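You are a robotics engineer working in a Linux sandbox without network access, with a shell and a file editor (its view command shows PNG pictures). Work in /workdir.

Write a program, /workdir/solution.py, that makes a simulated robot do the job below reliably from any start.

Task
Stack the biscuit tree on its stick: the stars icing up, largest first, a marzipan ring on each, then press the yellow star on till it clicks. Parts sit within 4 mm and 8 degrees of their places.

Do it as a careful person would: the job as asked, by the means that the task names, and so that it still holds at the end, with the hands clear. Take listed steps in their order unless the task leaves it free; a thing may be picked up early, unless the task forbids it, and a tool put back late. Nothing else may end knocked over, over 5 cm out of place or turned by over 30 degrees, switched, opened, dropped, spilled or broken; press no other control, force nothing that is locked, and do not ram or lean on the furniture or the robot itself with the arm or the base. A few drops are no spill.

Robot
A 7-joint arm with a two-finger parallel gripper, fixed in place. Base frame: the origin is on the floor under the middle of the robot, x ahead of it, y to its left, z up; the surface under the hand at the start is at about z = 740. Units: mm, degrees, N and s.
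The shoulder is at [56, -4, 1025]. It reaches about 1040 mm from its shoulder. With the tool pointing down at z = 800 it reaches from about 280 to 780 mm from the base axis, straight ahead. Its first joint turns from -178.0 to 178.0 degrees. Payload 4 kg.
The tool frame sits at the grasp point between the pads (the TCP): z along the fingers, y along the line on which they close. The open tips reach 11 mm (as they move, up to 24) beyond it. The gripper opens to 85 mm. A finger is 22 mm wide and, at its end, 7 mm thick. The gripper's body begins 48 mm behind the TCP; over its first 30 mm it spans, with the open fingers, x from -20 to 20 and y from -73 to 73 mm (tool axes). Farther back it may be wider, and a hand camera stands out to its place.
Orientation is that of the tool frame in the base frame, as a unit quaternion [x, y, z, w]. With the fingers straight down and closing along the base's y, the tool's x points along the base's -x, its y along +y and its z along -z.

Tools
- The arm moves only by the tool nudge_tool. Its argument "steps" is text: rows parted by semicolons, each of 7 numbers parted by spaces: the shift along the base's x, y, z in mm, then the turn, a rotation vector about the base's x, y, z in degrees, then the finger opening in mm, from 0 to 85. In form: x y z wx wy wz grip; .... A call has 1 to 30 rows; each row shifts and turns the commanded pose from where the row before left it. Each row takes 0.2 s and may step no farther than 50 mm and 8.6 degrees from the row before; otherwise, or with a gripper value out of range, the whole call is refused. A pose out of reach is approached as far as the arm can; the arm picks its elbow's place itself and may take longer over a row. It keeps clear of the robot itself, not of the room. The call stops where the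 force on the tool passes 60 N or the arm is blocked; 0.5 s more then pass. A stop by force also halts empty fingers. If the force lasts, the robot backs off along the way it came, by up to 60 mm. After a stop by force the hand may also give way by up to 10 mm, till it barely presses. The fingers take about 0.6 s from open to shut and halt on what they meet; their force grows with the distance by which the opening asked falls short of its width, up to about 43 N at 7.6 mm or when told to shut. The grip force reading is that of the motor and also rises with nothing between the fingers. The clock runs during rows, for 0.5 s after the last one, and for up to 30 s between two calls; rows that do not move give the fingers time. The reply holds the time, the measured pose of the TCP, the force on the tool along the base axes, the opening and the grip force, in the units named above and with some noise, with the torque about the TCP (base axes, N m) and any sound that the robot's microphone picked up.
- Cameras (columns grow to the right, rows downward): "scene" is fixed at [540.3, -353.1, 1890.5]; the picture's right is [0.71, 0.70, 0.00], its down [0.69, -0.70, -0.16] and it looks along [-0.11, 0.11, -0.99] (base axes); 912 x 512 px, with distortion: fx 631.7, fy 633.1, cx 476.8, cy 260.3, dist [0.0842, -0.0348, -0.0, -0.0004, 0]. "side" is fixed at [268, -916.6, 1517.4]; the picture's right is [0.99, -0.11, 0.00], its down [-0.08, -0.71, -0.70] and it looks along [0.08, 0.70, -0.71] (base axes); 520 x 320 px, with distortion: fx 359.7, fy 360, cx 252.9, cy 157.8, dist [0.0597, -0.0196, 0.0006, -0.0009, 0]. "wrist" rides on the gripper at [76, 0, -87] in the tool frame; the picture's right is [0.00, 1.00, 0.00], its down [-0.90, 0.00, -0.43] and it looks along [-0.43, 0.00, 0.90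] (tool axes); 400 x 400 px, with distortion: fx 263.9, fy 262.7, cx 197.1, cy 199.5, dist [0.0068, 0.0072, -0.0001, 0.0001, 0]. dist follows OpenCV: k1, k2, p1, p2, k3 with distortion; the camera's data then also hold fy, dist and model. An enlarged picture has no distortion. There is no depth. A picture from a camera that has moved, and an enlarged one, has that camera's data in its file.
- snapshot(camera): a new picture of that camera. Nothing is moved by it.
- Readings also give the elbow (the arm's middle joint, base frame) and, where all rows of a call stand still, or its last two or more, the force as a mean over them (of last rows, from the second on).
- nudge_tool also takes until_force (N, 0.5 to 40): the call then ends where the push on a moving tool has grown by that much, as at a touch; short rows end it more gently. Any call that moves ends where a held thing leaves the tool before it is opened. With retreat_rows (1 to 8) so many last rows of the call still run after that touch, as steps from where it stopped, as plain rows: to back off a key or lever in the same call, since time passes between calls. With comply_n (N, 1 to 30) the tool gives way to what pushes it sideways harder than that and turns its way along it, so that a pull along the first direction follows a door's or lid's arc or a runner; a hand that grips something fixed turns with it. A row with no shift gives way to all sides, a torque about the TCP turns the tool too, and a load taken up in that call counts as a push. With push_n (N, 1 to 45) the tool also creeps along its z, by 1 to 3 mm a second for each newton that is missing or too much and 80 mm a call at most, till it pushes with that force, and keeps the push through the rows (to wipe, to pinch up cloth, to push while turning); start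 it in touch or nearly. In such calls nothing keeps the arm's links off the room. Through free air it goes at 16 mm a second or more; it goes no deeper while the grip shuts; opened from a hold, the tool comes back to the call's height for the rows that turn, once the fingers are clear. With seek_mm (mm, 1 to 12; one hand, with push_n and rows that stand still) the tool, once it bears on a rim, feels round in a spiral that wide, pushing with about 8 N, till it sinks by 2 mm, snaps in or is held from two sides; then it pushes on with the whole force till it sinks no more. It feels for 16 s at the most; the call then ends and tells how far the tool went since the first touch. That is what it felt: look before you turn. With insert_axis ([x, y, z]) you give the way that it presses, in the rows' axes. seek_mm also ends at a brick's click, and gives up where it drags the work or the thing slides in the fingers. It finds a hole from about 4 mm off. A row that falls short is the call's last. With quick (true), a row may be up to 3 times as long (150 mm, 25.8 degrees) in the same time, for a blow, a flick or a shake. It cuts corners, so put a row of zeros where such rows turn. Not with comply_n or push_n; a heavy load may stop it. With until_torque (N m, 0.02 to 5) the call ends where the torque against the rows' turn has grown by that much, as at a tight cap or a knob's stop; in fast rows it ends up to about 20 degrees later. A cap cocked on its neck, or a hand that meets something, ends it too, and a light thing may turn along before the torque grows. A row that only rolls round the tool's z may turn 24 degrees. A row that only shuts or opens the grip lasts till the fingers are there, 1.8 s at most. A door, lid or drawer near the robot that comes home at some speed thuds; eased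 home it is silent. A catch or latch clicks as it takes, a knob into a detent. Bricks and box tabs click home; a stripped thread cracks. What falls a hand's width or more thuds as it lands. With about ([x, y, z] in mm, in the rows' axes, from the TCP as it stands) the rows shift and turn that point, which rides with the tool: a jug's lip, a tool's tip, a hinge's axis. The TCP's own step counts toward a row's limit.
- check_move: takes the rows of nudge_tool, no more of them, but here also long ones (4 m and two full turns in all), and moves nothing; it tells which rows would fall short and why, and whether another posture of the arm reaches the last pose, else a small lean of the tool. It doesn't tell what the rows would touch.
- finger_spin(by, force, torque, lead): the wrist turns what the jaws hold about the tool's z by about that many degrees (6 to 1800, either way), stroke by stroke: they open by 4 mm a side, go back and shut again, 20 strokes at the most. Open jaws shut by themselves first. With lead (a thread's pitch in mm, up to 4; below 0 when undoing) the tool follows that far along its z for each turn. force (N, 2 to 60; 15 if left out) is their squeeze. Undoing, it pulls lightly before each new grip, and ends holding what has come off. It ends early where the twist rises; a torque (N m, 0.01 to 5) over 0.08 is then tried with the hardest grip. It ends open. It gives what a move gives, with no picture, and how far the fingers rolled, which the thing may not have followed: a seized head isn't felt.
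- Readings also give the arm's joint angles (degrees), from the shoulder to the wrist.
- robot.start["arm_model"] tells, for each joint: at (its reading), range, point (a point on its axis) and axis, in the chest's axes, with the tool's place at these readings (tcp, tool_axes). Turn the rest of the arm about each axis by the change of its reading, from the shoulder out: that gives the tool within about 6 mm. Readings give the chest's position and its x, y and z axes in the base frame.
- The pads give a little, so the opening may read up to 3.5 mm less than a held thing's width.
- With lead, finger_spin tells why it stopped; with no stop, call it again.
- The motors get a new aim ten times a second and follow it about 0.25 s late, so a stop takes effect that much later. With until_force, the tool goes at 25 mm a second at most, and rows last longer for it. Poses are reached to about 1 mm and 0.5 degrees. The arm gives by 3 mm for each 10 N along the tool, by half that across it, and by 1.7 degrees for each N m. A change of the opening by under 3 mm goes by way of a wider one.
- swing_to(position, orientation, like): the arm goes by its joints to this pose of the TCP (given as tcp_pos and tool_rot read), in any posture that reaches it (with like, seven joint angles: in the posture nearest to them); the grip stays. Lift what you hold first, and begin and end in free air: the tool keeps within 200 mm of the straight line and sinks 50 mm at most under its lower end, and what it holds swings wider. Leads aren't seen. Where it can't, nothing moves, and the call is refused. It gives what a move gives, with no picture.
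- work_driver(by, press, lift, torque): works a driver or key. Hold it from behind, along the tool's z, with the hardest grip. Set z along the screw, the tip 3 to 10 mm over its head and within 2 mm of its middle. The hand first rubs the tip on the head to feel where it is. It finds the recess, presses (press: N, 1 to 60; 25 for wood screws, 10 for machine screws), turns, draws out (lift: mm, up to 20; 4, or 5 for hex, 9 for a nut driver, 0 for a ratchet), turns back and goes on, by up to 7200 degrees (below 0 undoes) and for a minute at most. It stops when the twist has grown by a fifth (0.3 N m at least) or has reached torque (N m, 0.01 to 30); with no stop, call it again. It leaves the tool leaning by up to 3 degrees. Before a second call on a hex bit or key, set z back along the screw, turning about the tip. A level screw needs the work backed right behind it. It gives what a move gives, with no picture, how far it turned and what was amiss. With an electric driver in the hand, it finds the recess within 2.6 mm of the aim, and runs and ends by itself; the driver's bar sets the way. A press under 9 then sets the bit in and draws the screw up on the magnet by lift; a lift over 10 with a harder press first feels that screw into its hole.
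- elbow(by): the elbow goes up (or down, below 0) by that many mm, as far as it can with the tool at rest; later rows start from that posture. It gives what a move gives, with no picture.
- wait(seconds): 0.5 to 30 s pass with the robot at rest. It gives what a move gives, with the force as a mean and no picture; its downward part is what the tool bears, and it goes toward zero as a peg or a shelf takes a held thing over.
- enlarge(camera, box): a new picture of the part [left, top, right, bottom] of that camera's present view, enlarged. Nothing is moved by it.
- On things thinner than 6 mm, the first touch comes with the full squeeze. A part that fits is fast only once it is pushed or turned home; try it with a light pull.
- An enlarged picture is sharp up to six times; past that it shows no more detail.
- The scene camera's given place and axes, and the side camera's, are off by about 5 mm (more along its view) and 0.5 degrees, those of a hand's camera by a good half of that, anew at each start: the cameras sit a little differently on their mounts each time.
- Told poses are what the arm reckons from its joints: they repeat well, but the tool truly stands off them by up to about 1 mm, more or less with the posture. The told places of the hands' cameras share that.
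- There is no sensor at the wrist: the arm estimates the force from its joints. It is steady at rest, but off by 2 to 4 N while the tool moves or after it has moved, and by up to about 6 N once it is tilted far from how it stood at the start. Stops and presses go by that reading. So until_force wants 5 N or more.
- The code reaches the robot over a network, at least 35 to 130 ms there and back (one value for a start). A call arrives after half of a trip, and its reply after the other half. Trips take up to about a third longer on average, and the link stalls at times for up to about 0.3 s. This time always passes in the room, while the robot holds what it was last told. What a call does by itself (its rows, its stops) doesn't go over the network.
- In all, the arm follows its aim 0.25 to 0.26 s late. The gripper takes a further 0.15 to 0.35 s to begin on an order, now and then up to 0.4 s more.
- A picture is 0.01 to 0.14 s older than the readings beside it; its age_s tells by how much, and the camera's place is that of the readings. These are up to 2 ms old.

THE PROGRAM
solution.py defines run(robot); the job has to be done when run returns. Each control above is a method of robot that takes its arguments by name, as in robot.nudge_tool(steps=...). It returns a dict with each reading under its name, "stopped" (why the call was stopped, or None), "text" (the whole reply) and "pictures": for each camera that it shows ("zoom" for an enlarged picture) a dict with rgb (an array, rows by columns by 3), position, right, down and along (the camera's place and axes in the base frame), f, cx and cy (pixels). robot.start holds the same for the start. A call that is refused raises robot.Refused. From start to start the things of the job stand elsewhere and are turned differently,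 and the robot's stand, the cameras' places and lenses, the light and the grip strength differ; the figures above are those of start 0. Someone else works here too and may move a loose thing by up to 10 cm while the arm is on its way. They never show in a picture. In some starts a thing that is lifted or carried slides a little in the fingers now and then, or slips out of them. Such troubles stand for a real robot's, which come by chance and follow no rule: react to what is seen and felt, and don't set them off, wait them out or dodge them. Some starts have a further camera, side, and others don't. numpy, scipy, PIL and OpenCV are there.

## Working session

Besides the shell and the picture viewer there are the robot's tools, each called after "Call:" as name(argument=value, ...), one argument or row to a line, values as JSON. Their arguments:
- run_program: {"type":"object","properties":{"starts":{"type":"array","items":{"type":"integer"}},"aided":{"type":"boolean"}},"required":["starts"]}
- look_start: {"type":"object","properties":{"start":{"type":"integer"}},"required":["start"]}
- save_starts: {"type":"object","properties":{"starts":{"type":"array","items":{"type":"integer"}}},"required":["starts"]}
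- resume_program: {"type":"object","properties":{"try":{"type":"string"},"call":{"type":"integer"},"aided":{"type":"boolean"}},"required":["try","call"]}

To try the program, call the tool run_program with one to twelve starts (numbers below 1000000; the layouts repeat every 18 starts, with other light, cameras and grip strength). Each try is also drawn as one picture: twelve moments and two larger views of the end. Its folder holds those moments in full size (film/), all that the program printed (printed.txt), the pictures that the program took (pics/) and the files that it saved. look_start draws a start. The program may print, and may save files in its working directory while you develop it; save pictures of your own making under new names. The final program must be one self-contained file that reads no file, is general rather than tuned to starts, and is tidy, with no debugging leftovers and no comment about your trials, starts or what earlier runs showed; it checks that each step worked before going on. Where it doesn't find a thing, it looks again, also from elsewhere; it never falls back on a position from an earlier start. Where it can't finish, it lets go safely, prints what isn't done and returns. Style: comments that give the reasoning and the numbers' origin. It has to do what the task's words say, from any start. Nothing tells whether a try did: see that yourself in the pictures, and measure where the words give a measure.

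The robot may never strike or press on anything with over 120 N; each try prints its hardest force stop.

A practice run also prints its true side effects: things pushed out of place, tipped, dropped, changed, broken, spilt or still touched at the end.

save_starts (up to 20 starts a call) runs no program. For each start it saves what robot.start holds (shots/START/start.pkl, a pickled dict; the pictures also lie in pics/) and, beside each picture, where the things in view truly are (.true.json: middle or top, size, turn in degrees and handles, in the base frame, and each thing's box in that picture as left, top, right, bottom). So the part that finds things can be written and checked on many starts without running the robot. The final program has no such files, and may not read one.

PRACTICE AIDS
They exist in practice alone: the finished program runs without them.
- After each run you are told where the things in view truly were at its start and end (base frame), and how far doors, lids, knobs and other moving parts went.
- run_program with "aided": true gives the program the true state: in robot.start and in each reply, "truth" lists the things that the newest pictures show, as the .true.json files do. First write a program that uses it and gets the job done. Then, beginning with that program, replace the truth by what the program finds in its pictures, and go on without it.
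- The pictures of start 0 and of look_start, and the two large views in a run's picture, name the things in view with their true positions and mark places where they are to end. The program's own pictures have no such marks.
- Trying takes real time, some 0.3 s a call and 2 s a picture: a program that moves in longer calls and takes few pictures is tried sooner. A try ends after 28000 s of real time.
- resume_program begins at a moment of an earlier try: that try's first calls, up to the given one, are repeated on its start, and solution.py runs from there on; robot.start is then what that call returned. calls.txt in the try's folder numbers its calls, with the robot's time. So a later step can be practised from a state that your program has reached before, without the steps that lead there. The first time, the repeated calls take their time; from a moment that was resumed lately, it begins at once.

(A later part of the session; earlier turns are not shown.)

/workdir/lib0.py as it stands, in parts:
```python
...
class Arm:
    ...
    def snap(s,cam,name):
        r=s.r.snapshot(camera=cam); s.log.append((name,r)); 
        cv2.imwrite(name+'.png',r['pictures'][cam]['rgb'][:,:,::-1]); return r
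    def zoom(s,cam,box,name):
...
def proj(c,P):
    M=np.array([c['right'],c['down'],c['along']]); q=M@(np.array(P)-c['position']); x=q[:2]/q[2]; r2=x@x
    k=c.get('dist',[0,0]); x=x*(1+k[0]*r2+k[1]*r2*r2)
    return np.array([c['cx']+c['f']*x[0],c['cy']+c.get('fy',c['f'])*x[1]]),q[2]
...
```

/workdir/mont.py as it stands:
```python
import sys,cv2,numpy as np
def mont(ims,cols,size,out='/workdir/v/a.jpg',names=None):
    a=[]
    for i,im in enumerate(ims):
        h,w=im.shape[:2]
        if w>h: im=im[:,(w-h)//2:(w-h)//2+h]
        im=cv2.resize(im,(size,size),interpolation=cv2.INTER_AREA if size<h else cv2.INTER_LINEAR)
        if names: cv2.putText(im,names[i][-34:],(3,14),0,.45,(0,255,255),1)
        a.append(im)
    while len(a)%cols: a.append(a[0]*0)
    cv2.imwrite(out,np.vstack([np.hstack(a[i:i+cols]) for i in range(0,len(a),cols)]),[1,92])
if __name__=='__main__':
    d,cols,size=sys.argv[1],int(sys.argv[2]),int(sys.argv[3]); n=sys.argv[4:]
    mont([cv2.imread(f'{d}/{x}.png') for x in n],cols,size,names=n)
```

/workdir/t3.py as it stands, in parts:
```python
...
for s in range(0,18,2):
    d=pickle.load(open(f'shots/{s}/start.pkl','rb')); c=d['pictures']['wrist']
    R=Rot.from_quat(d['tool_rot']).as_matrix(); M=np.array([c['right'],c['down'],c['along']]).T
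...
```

View /workdir/v/a.jpg

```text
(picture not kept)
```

```bash
cd /workdir; cat > t4.py <<'EOF'
from lib0 import *
import json
np.set_printoptions(precision=2,suppress=True,linewidth=200)
plot=np.full((700,1400,3),255,'u1')
def dot(rgb,col,g,k):
    l=np.log(np.atleast_2d(rgb)+8.); 
    for a,b in zip(l[:,0]-l[:,1]-g[0],l[:,1]-l[:,2]-g[1]): cv2.circle(plot,(int(k*700+150+b*450),int(450-a*700)),1,col,-1)
for s in range(18):
  d=pickle.load(open(f'shots/{s}/start.pkl','rb')); o=[]
  for k,cam in enumerate(('scene','wrist')):
    c=d['pictures'][cam]; im=cv2.GaussianBlur(c['rgb'].astype('f4'),(0,0),.6)
    T=json.load(open(f'shots/{s}/pics/000_{cam}.true.json'))['things']
    def at(Ps):
        u=np.array([proj(c,P)[0] for P in Ps],'f4')-.5; return cv2.remap(im,u[None,:,0],u[None,:,1],1)[0]
    S=[t for t in json.load(open(f'shots/{s}/pics/000_scene.true.json'))['things'] if t['name']=='tree stand'][0]['centre']
    px=at([[S[0]+x,S[1]+y,745] for x in range(-250,250,10) for y in range(-250,250,10)]); px=px[(px.min(1)>25)&(px.max(1)<245)]
    l=np.log(px+8); g=np.median(np.c_[l[:,0]-l[:,1],l[:,1]-l[:,2]],0); o+=[g]
    dot(px[::3],(150,150,150),g,k); v=[]
    for t in T:
        x0,y0,x1,y1=t['box']; q=im[y0:y1,x0:x1].reshape(-1,3)
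        if t['name'][0]=='m' and len(q):
            y=q[:,1]-q[:,2]; q=q[(y>0.6*y.max())&(y>15)]; dot(q[::3],(255,0,0),g,k); v+=list(q)
    o+=[np.percentile(v,80,axis=0).round() if v else 0]
  print(s,*o)
for k in (0,1):
    for b in np.arange(-.2,1.2,.2): cv2.line(plot,(int(k*700+150+b*450),0),(int(k*700+150+b*450),700),(0,200,0)); cv2.putText(plot,'%.1f'%b,(int(k*700+150+b*450),690),0,.4,(0,0,0))
for a in np.arange(-.3,.7,.1): cv2.line(plot,(0,int(450-a*700)),(1400,int(450-a*700)),(0,200,0)); cv2.putText(plot,'%.1f'%a,(0,int(450-a*700)),0,.4,(0,0,0))
cv2.imwrite('v/a.jpg',plot)
EOF
python3 t4.py
```

```text
Traceback (most recent call last):
  File "/workdir/t4.py", line 20, in <module>
    x0,y0,x1,y1=t['box']; q=im[y0:y1,x0:x1].reshape(-1,3)
                ~^^^^^^^
KeyError: 'box'
```

View /workdir/v/a.jpg

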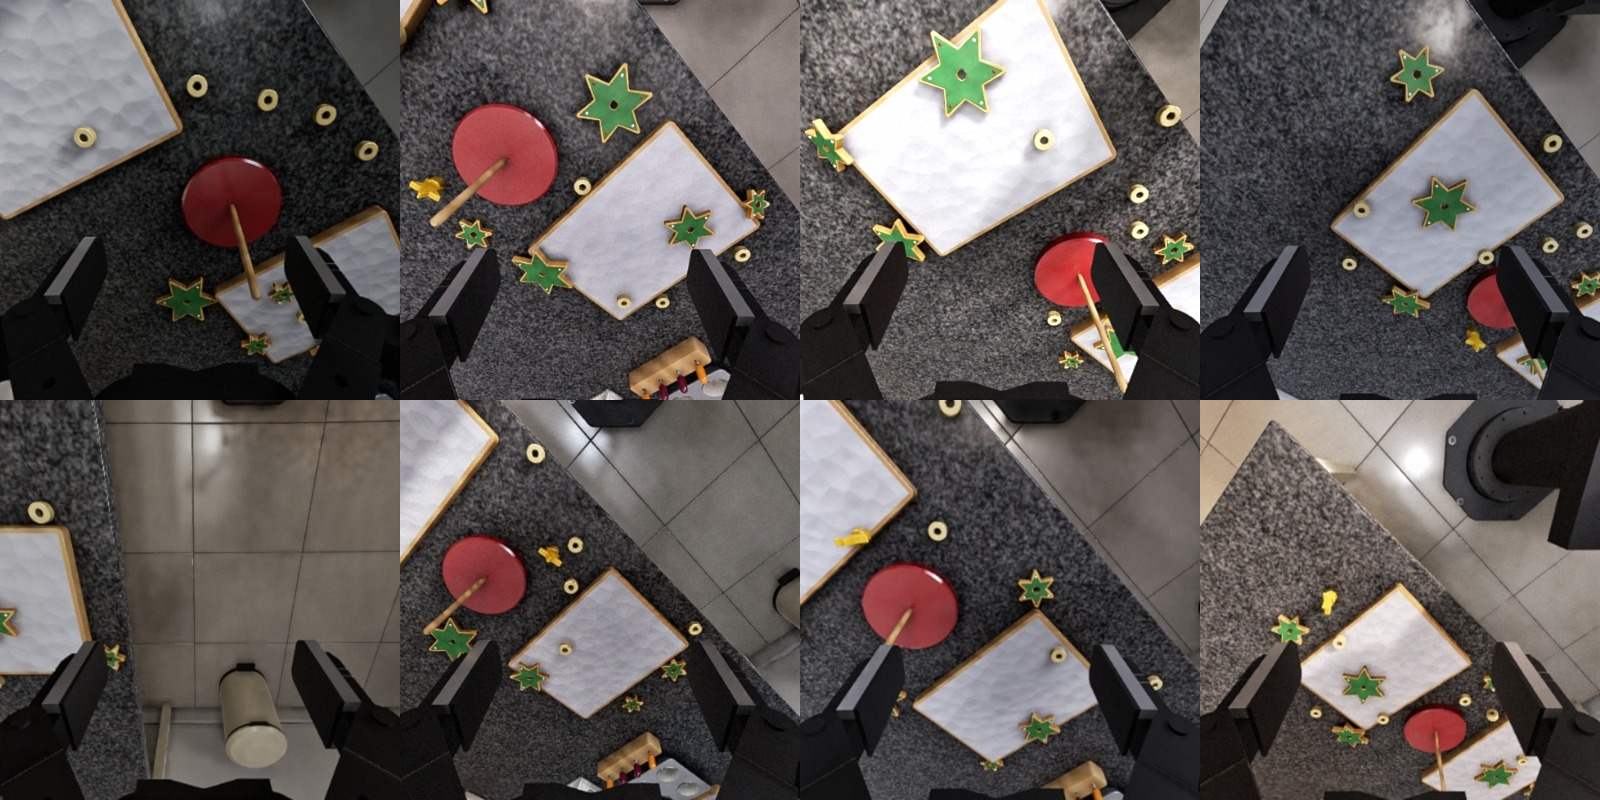

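```bash
cd /workdir; sed -i "s/    for t in T:/    for t in [t for t in T if 'box' in t]:/" t4.py; rm v/a.jpg; python3 t4.py
```

```text
0 [-0.03 -0.06] [226. 220. 184.] [ 0.   -0.04] [218. 207. 169.]
1 [ 0.   -0.03] [224. 215. 175.] [0.04 0.  ] [231. 216. 170.]
2 [ 0.01 -0.01] [183. 168. 126.] [-0.01 -0.01] [180. 165. 118.]
3 [ 0.05 -0.02] [213. 200. 164.] [0.07 0.  ] [227. 208. 165.]
4 [ 0.02 -0.02] [224. 210. 173.] [ 0.04 -0.04] [224. 203. 158.]
5 [-0.05 -0.09] [198. 194. 166.] [-0.04 -0.08] [230. 222. 186.]
6 [0.08 0.05] [244. 223. 182.] [0.05 0.  ] [254. 248. 203.]
7 [-0.   -0.06] [207. 195. 156.] [ 0.05 -0.04] [207. 186. 145.]
8 [-0.02 -0.06] [229. 222. 186.] [-0.01 -0.07] [189. 179. 145.]
9 [ 0.02 -0.03] [205. 191. 152.] [ 0.03 -0.03] [194. 182. 137.]
10 [ 0.03 -0.  ] [210. 198. 157.] [0.03 0.  ] [196. 183. 139.]
11 [-0.01 -0.06] [215. 206. 180.] [-0.04 -0.07] [220. 217. 189.]
12 [0.08 0.01] [220. 194. 148.] [ 0.04 -0.02] [220. 205. 160.]
13 [-0.04 -0.13] [210. 205. 184.] [-0.03 -0.08] [247. 240. 210.]
14 [ 0.01 -0.06] [205. 194. 162.] [ 0.02 -0.05] [218. 203. 158.]
15 [ 0.06 -0.01] [219. 200. 155.] [ 0.06 -0.02] [209. 191. 146.]
16 [0.06 0.02] [224. 204. 159.] [0.08 0.04] [228. 206. 155.]
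17 [0.03 0.03] [243. 229. 187.] [ 0.04 -0.  ] [192. 179. 145.]
```

View /workdir/v/a.jpg

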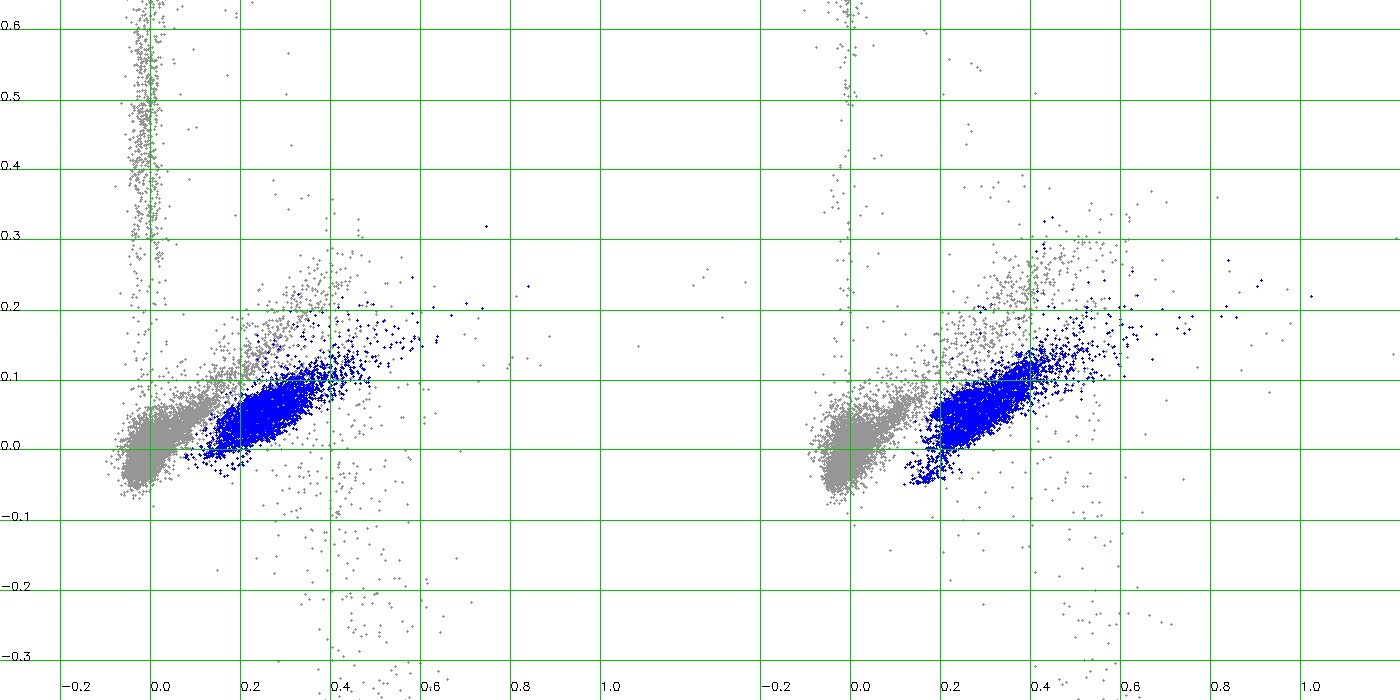

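```bash
mkdir -p /workdir/src; cd /workdir; cat > src/a_shapes.py <<'EOF'
"""Stack the biscuit tree: seven stars, largest first, a marzipan ring on each, then the yellow star.

Every part is found in the overview, measured with the hand camera by fitting its outline, taken with the
hand leaning so that the stick can pass the gripper's body, measured again in the fingers, threaded, lowered
to its seat and looked at there. Units are mm, degrees and N. A pose is a rotation R and a position p.
"""
from collections import namedtuple
from functools import lru_cache

import cv2
import numpy as np
from scipy.optimize import least_squares
from scipy.spatial.transform import Rotation

# ---------------------------------------------------------------------------------------------- sizes
# The things' sizes are measured from enlarged pictures; the counter's height is the given one.
COUNTER = 740.0
BOARD = np.array([280.0, 220.0, 18.0])
BASE_RADIUS, BASE_HEIGHT = 70.0, 20.0
STICK_RADIUS, STICK_TOP = 4.0, 187.0            # the top is counted from the stand's foot
STAR_SIZES = (108, 98, 88, 78, 68, 58, 48)      # from point to point
STAR_THICK = 10.0
RING_SIZE, RING_THICK = 24.0, 12.0
TOPPER_SIZE, TOPPER_HEIGHT = 41.0, 47.0         # "topper" is the yellow star
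TOPPER_PLATE, TOPPER_SOCKET = 9.0, 20.0
TOPPER_SEAT = 175.5                             # its foot above the stand's foot once it is home

# The hand camera's nominal mount, from its data sheet: 25.5 degrees towards the fingers.
CAMERA_P = np.array([76.3, 0.0, -86.3])
CAMERA_R = np.array([[0, 1, 0], [-0.90259, 0, -0.43051], [-0.43051, 0, 0.90259]]).T
PAD_HALF, FULL_OPEN = 11.0, 85.0
UP = np.array([0.0, 0.0, 1.0])

Part = namedtuple("Part", "kind size height")
RING = Part("ring", RING_SIZE, RING_THICK)
TOPPER = Part("topper", TOPPER_SIZE, TOPPER_HEIGHT)
STARS = [Part("star", size, STAR_THICK) for size in STAR_SIZES]
TREE = [part for star in STARS for part in (star, RING)] + [TOPPER]


# ---------------------------------------------------------------------------------------------- poses
class Pose:
    def __init__(self, R=np.eye(3), p=(0, 0, 0)):
        self.R, self.p = np.array(R, float), np.array(p, float)

    def __matmul__(self, other):
        return Pose(self.R @ other.R, self.R @ other.p + self.p)

    def __call__(self, points):
        return np.asarray(points) @ self.R.T + self.p

    def inv(self):
        return Pose(self.R.T, -self.R.T @ self.p)

    def moved(self, shift):
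        return Pose(self.R, self.p + shift)


def turn(vector):
    return Rotation.from_rotvec(np.array(vector, float), degrees=True).as_matrix()


def turn_of(R):
    return Rotation.from_matrix(R).as_rotvec(degrees=True)


def rx(angle):
    return turn([angle, 0, 0])


def ry(angle):
    return turn([0, angle, 0])


def rz(angle):
    return turn([0, 0, angle])


def norm(vector):
    return np.linalg.norm(vector, axis=-1)


def unit(vector):
    return vector / (norm(vector)[..., None] + 1e-12)


def wrap(angle):
    return (angle + 180) % 360 - 180


def bearing(vector):
    return np.degrees(np.arctan2(vector[..., 1], vector[..., 0]))


def angle_between(a, b):
    return np.degrees(np.arctan2(norm(np.cross(a, b)), a @ b))


def tipping(a, b):
    """The least rotation that takes direction a to direction b."""
    return turn(unit(np.cross(a, b)) * angle_between(a, b))


# ---------------------------------------------------------------------------------------------- shapes
# A shape is a list of (colour, convex pieces); what is fitted is the outline of each colour's pieces.
def lathe(profile, sides=32):
    a = np.arange(sides) * 2 * np.pi / sides
    return np.vstack([np.c_[r * np.cos(a), r * np.sin(a), np.full(sides, z)] for r, z in profile])


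def prism(outline, *levels):
    return np.array([[x, y, z] for z in levels for x, y in outline], float)


def star_flank(size):
    """The two ends of one side of the point that lies along +x: its notch, and its 4 mm wide blunt tip."""
    notch = 0.267 * size
    return np.array([notch * 0.866, notch * 0.5]), np.array([size / 2, 2.0])


@lru_cache(None)
def shape_of(part):
    if part.kind == "ring":
        return [("cream", [lathe([(11, -6), (11.95, -5), (11.95, 5), (11, 6)])])]
    if part.kind == "topper":
        point = prism([(0, 0), (8.7, 6.3), (21, 1.8), (21, -1.8), (8.7, -6.3)], -4.5, 4.5)
        plate = [point @ (rx(90) @ rz(90 + 72 * i)).T + [0, 0, 2.5] for i in range(5)]
        return [("yellow", plate + [lathe([(9, -23.5), (10, -22.5), (10, -9), (8.5, -7.5)])])]
    (nx, ny), (tx, ty) = star_flank(part.size)
    point = prism([(0, 0), (nx, ny), (tx, ty), (tx, -ty), (nx, -ny)], -4.8, 4.8)
    icing = 0.9 * prism([(0, 0), (nx, ny), (tx, 0.8), (tx, -0.8), (nx, -ny)], 0) + [0, 0, 5.4]
    return [("green", [icing @ rz(60 * i).T for i in range(6)]),
            ("baked", [point @ rz(60 * i).T for i in range(6)])]


def stand_shape(filled):
    """The red base, and the stick from the height up to which it is filled."""
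    base = lathe([(68.5, 0), (BASE_RADIUS, 1.5), (BASE_RADIUS, BASE_HEIGHT - 2), (68, BASE_HEIGHT)], 72)
    stick = lathe([(STICK_RADIUS, filled), (STICK_RADIUS, STICK_TOP - 3), (2, STICK_TOP)], 16)
    return [("red", [base]), ("wood", [stick])]


def board_shape():
    x, y = BOARD[:2] / 2
    return [("wood", [prism([(x, y), (-x, y), (-x, -y), (x, -y)], 0, BOARD[2])])]


def tip_reach(opening):
    """How far the fingertips stand beyond the TCP. They swing on 57 mm links: 11 mm open, 24 mm shut."""
    return np.sqrt(57.15 ** 2 - (opening / 2 - 4.9) ** 2) - 33.0 + opening / FULL_OPEN


def pad_piece(side, opening):
    """One finger pad in the tool frame: 22 x 38 x 6.5 mm with rounded front corners."""
    tip, a = tip_reach(opening), np.linspace(0, np.pi / 2, 6)
    corner = [(PAD_HALF - 3 + 3 * np.cos(t), tip - 3 + 3 * np.sin(t)) for t in a] + [(PAD_HALF, tip - 38)]
    return np.array([[s * x, side * (opening / 2 + y), z] for x, z in corner for s in (1, -1) for y in (0, 6.5)])


def finger_pieces(opening):
    """What hides things from the hand camera: the pads, the fingers behind them and the palm."""
    tip, half = tip_reach(opening), opening / 2
    pieces = [prism([(20, 45), (20, -45), (-20, -45), (-20, 45)], -48, -60)]
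    for s in (1, -1):
        pieces += [pad_piece(s, opening),
                   prism([(x, s * (half + y)) for x in (8, -8) for y in (6, 13)], tip - 6, tip - 38),
                   np.vstack([prism([(x, s * (half + y)) for x in (18, -18) for y in (0, 28)], tip - 38),
                              prism([(x, s * y) for x in (20, -20) for y in (half * 0.5 + 3, half + 36)], -60)])]
    return pieces
EOF
cat > src/b_vision.py <<'EOF'


# ---------------------------------------------------------------------------------------------- pictures
def ramp(value, low, high):
    return np.clip((value - low) / (high - low), 0, 1)


def sample(image, uv):
    uv = uv.astype(np.float32)
    return cv2.remap(image, uv[..., 0], uv[..., 1], cv2.INTER_LINEAR, borderMode=cv2.BORDER_REPLICATE)


def disc(diameter):
    size = 2 * int(diameter / 2) + 1
    return cv2.getStructuringElement(cv2.MORPH_ELLIPSE, (size, size))


def told_camera(picture):
    axes = np.array([picture["right"], picture["down"], picture["along"]]).T
    return Pose(Rotation.from_matrix(axes).as_matrix(), picture["position"])


class View:
    """A picture with its camera. Colours are judged by log ratios, which exposure leaves alone."""

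    def __init__(self, picture, camera, cast=(0, 0)):
        self.camera = camera
        self.f = np.array([picture["f"], picture.get("fy", picture["f"])])
        self.centre = np.array([picture["cx"], picture["cy"]]) - 0.5      # told from the first pixel's corner
        self.k = picture.get("dist", (0, 0))[:2]
        self.rgb = cv2.GaussianBlur(np.asarray(picture["rgb"], np.float32), (0, 0), 0.7)
        log = np.log(self.rgb + 8)                                        # the 8 quietens grain in the dark
        self.redness = log[..., 0] - log[..., 1] - np.float32(cast[0])
        self.yellowness = log[..., 1] - log[..., 2] - np.float32(cast[1])
        self.size = np.array(self.rgb.shape[1::-1])
        self.hidden = np.zeros(self.rgb.shape[:2], np.uint8)
        self.colours = {}

    def colour(self, name):
        """How well each pixel matches a material, 0 to 1. Limits lie midway between the materials' colours."""
        if name not in self.colours:
            a, b = self.redness, self.yellowness
            lemon = 0.5 * b - a                    # about 0 for wood and for warm light, 0.08 for marzipan
            self.colours[name] = {
                "green": lambda: ramp(-a, 0.06, 0.22) * ramp(b, 0.03, 0.12),
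                "red": lambda: ramp(a - 1.5 * np.abs(b), 0.1, 0.25),
                "cream": lambda: ramp(b, 0.07, 0.14) * ramp(lemon, 0.015, 0.05) * ramp(a, -0.12, -0.06)
                * ramp(-b, -1.1, -0.8),
                "yellow": lambda: ramp(lemon, 0.16, 0.28) * ramp(a, -0.12, -0.04),
                "wood": lambda: ramp(b, 0.1, 0.22) * ramp(a, 0.02, 0.08),
                "baked": lambda: ramp(b, 0.15, 0.3),
                "unred": lambda: 1 - self.colour("red"),
            }[name]().astype(np.float32)
        return self.colours[name]

    def depth(self, points):
        return (np.asarray(points) - self.camera.p) @ self.camera.R[:, 2]

    def scale(self, point):
        """Pixels to the millimetre at a point."""
        return self.f[0] / max(self.depth(point), 1.0)

    def project(self, points, camera=None):
        local = (camera or self.camera).inv()(points)
        xy = local[..., :2] / np.maximum(local[..., 2:], 1.0)
        r2 = np.minimum((xy ** 2).sum(-1, keepdims=True), 1.5)
        return self.centre + self.f * xy * (1 + self.k[0] * r2 + self.k[1] * r2 ** 2)

    def on_level(self, uv, z):
        """Where the rays through these pixels meet the level z."""
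        xy = seen = (np.asarray(uv, float) - self.centre) / self.f
        for _ in range(4):
            r2 = (xy ** 2).sum(-1, keepdims=True)
            xy = seen / (1 + self.k[0] * r2 + self.k[1] * r2 ** 2)
        ray = xy @ self.camera.R[:, :2].T + self.camera.R[:, 2]
        return self.camera.p + ray * (z - self.camera.p[2]) / np.minimum(ray[..., 2:], -1e-3)

    def paint(self, pieces, mask=None):
        mask = np.zeros_like(self.hidden) if mask is None else mask
        for piece in pieces:
            uv = np.clip(self.project(piece), -4000, 4000)
            cv2.fillConvexPoly(mask, cv2.convexHull(np.round(uv * 8).astype(np.int32)), 1, shift=3)
        return mask

    def hide(self, pieces):
        self.paint(pieces, self.hidden)

    def lookup(self, mask, uv):
        u, v = np.moveaxis(np.clip(np.round(uv), 0, self.size - 1).astype(int), -1, 0)
        return mask[v, u]

    def shows(self, uv, border=3):
        return ((uv >= border) & (uv < self.size - border)).all(-1) & (self.lookup(self.hidden, uv) == 0)

    def blobs(self, mask):
        """The pixels (column, row) of each connected patch."""
        count, labels, stats, _ = cv2.connectedComponentsWithStats(mask.astype(np.uint8))
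        for i in range(1, count):
            left, top, width, height, area = stats[i]
            if area >= 10:
                yield np.argwhere(labels[top:top + height, left:left + width] == i)[:, ::-1] + [left, top]

    def grey_cast(self, around):
        """The colour cast, from the grey counter and the white paper that fill most of the work area."""
        grid = np.mgrid[-250:250:8, -250:250:8, 0:1].reshape(3, -1).T + around
        uv = self.project(grid)
        uv = uv[self.shows(uv)]
        rgb = self.lookup(self.rgb, uv)
        uv = uv[(rgb.min(1) > 25) & (rgb.max(1) < 245)]
        return [np.median(self.lookup(ratio, uv)) for ratio in (self.redness, self.yellowness)]


# ---------------------------------------------------------------------------------------------- outline fit
def outline(view, pieces):
    """Points, 3 px apart or more, on the visible outline of a union of convex pieces, with outward normals."""
    points, normals = [], []
    for piece in pieces:
        uv = view.project(piece)
        hull = cv2.convexHull(uv.astype(np.float32), returnPoints=False)[:, 0]
        after = np.roll(hull, -1)
        side = uv[after] - uv[hull]
        ends = np.r_[0, np.cumsum(norm(side))]
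        along = np.arange(0.5, ends[-1], max(3.0, ends[-1] / 200))
        i = np.searchsorted(ends, along) - 1
        share = (along - ends[i]) / norm(side)[i]
        near, far = view.depth(piece[hull[i]]), view.depth(piece[after[i]])
        share = (share * near / (share * near + (1 - share) * far))[:, None]      # undo the perspective
        points.append(piece[hull[i]] * (1 - share) + piece[after[i]] * share)
        normals.append(unit(side[i][:, ::-1] * [1, -1]))
    points, normals = np.vstack(points), np.vstack(normals)
    uv = view.project(points)
    keep = view.shows(uv + 2 * normals) & view.shows(uv - 2 * normals)
    if len(pieces) > 1:
        keep &= view.lookup(view.paint(pieces), uv + 1.8 * normals) == 0
    return points[keep], normals[keep]


def find_edges(view, shape, pose, reach):
    """Search across the expected outline for the real one: a sharp step that has the thing's colour inside.

    Returns the outline's points, their normals, the pixels found, and which points found any."""
    result = []
    steps = np.arange(-reach - 4.0, reach + 5.0)
    for colour, pieces in shape:
        points, normals = outline(view, [pose(piece) for piece in pieces])
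        if len(points) == 0:
            continue
        uv = view.project(points)
        line = uv[:, None] + steps[:, None] * normals[:, None]
        rgb, match = sample(view.rgb, line), sample(view.colour(colour), line)
        slope = norm(np.roll(rgb, -1, 1) - np.roll(rgb, 1, 1))
        inside = np.maximum(np.roll(match, 1, 1), (np.roll(match, 2, 1) + np.roll(match, 3, 1)) / 2)
        outside = np.minimum(np.roll(match, -2, 1), np.roll(match, -3, 1))
        peak = (slope >= np.roll(slope, 1, 1)) & (slope > np.roll(slope, -1, 1))
        # The polished counter mirrors things, so the same colour outside weakens an edge but doesn't rule it out.
        score = peak * slope / (slope + 15) * inside * (1 - 0.7 * outside) * view.shows(line)
        score *= (np.abs(steps) <= reach) * (1 - 0.3 * (steps / reach) ** 2)
        rows, best = np.arange(len(uv)), np.clip(score.argmax(1), 1, len(steps) - 2)
        before, at, behind = (slope[rows, best + d] for d in (-1, 0, 1))
        offset = steps[best] + np.clip(0.5 * (behind - before) / np.maximum(2 * at - before - behind, 1e-3), -1, 1)
        result.append((points, normals, uv + offset[:, None] * normals, score[rows, best] > 0.12))
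    if not result:
        return np.zeros((0, 3)), np.zeros((0, 2)), np.zeros((0, 2)), np.zeros(0, bool)
    return [np.concatenate(column) for column in zip(*result)]


def spread(shift, turning, axes=np.eye(3)):
    """A pose's covariance from standard deviations (mm, degrees) along and about the given axes."""
    both = np.kron(np.eye(2), axes)
    return both @ np.diag(np.r_[np.ones(3) * shift, np.ones(3) * turning] ** 2) @ both.T


Fit = namedtuple("Fit", "pose cov match")       # match: the share of the outline that lies on a real edge


def fit(view, shape, guess, cov, search):
    """Move a shape from a guess, known within cov, until its outline lies on the picture's edges."""
    prior, pose, scale = np.linalg.inv(cov), guess, view.scale(guess.p)
    information = prior
    close = max(1.0, 0.25 * scale)               # px; the shapes are true to about a quarter of a millimetre
    for reach in np.geomspace(max(search * scale, 3 * close), 3 * close, 6).round().astype(int):
        points, normals, edges, found = find_edges(view, shape, pose, reach)
        if found.sum() < 8:
            return Fit(guess, cov, 0.0)
        local, normals, edges = pose.inv()(points[found]), normals[found], edges[found]
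        for softness in (reach / 2, reach / 3, reach / 5):
            points = pose(local)
            miss = ((edges - view.project(points)) * normals).sum(1)
            seen = view.camera.inv()(points)
            pull = np.c_[normals, -(normals * seen[:, :2]).sum(1) / seen[:, 2]] * view.f[0] / seen[:, 2:]
            pull = pull @ view.camera.R.T
            J = np.c_[pull, np.radians(np.cross(points - pose.p, pull))]
            # Neighbouring edge points err alike, so together they count as 30 independent ones.
            weight = min(1, 30 / len(miss)) / (softness ** 2 + miss ** 2) * 4
            information = prior + J.T @ (J * weight[:, None])
            drift = np.r_[pose.p - guess.p, turn_of(pose.R @ guess.R.T)]
            step = np.linalg.solve(information, J.T @ (weight * miss) - prior @ drift)
            pose = Pose(turn(step[3:]) @ pose.R, pose.p + step[:3])
    miss = ((edges - view.project(pose(local))) * normals).sum(1)
    return Fit(pose, np.linalg.inv(information), (np.abs(miss) < close).sum() / len(found))
EOF
cat > dev.py <<'EOF'
import glob,pickle,json,sys,time
for f in sorted(glob.glob('/workdir/src/[a-e]_*.py')): exec(compile(open(f).read(),f,'exec'))
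from mont import mont
np.set_printoptions(precision=2,suppress=True,linewidth=200)
def draw(view,shape,pose,k=2):
    im=cv2.resize(view.rgb[:,:,::-1].astype('u1'),None,fx=k,fy=k)
    P,n,e,ok=find_edges(view,shape,pose,4); uv=view.project(P); m=np.abs(((e-uv)*n).sum(1))
    for u,o,d in zip(uv,ok,m): cv2.circle(im,tuple(int(x) for x in (u+.5)*k),2,(255,0,0) if o and d<max(1,.25*view.scale(pose.p)) else (255,0,255),-1)
    return im
EOF
cat > t5.py <<'EOF'
from dev import *
log=dict(pickle.load(open('runs/004_start0/log.pkl','rb')))
def V(n,g=85):
    c=list(log[n]['pictures'].values())[0]; v=View(c,told_camera(c),(0,-.04)); t=v.camera@Pose(CAMERA_R,CAMERA_P).inv(); v.hide([t(p) for p in finger_pieces(log[n]['last']['grip_width'])]); return v
ims=[]
def go(n,shape,g,cov=spread(4,4),show=1):
    v=V(n); t=time.time(); f=fit(v,shape,g,cov,6); print(n,f.pose.p-g.p,turn_of(f.pose.R@g.R.T),round(f.match,2),np.sqrt(np.diag(f.cov)),round(time.time()-t,2))
    if show: ims.append(draw(v,shape,f.pose))
for n in ('look','lookz','pre','shut'): go('star_'+n,shape_of(STARS[2]),Pose(rz(164),[595,-459,745]),show=n in('pre','shut'))
for n in ('look','lookz','pre','at'): go('ring_'+n,shape_of(RING),Pose(rz(0),[474,-102,746]),show=n in('pre','at'))
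for n in ('look','lookz','pre'): go('sugar_'+n,shape_of(TOPPER),Pose(rz(59),[650,-266,763.5]),show=n!='look')
for i in range(6): go('cal%d'%i,stand_shape(20),Pose(rz(0),[581,-171,740]),spread(4,.3),show=i in(3,5))
mont(ims,4,480)
EOF
python3 t5.py
```

```text
star_look [1.82 2.17 2.83] [ 0.7  -0.51  0.41] 0.81 [0.22 0.22 1.4  2.78 2.81 0.19] 0.04
star_lookz [1.96 2.11 2.2 ] [0.19 0.52 0.43] 0.98 [0.06 0.06 0.28 0.74 0.74 0.03] 0.07
star_pre [-0.83 -3.14  0.25] [-0.11 -0.14  0.4 ] 0.76 [0.14 0.04 0.1  0.09 0.08 0.07] 0.06
star_shut [-4.73 -3.12  1.22] [-0.03 -0.12  0.11] 0.58 [0.17 0.05 0.08 0.12 0.07 0.07] 0.05
ring_look [-4.62  3.86 -7.14] [ 0.55  1.21 -0.31] 0.75 [1.2  0.33 2.43 2.3  3.67 3.84] 0.02
ring_lookz [3.92 1.71 6.4 ] [ 0.15 -0.72  2.31] 0.72 [0.21 0.07 0.42 0.53 1.19 1.14] 0.02
ring_pre [-3.43  4.4   1.9 ] [0.41 0.25 0.85] 0.92 [0.07 0.28 0.19 0.38 0.34 1.4 ] 0.03
ring_at [-2.99  3.96  1.94] [ 1.16  0.35 -1.56] 0.82 [0.06 0.26 0.1  0.25 0.24 2.28] 0.03
sugar_look [1.63 2.09 3.8 ] [-1.97 -0.11  0.11] 1.0 [0.11 0.13 2.17 0.98 0.74 0.41] 0.02
sugar_lookz [ 2.07  1.97 -1.67] [-0.09  0.22  0.1 ] 0.56 [0.03 0.03 0.54 0.23 0.18 0.13] 0.03
sugar_pre [ 0.3  -5.41  3.56] [ 1.25 -0.93  0.45] 0.94 [0.11 0.17 0.21 0.27 0.17 0.16] 0.03
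cal0 [ 0.81  2.37 -4.68] [ 0.02 -0.05  0.01] 0.95 [0.15 0.14 0.57 0.12 0.11 0.3 ] 0.02
cal1 [-0.27  2.22 -4.85] [-0.06 -0.41  0.01] 0.76 [0.23 0.15 0.64 0.08 0.14 0.3 ] 0.02
cal2 [ 2.94 -2.44  2.39] [0.04 0.07 0.  ] 0.8 [0.16 0.37 0.53 0.18 0.08 0.3 ] 0.03
cal3 [-2.34 -4.38  2.25] [-0.03 -0.29  0.  ] 0.79 [0.44 0.22 0.45 0.1  0.19 0.3 ] 0.02
cal4 [-3.36  1.36  2.04] [-0.2  -0.17  0.01] 0.85 [0.39 0.48 0.59 0.18 0.16 0.3 ] 0.02
cal5 [-0.9   1.8   2.03] [ 0.08 -0.02  0.01] 0.83 [0.19 0.34 0.55 0.19 0.1  0.3 ] 0.03
```

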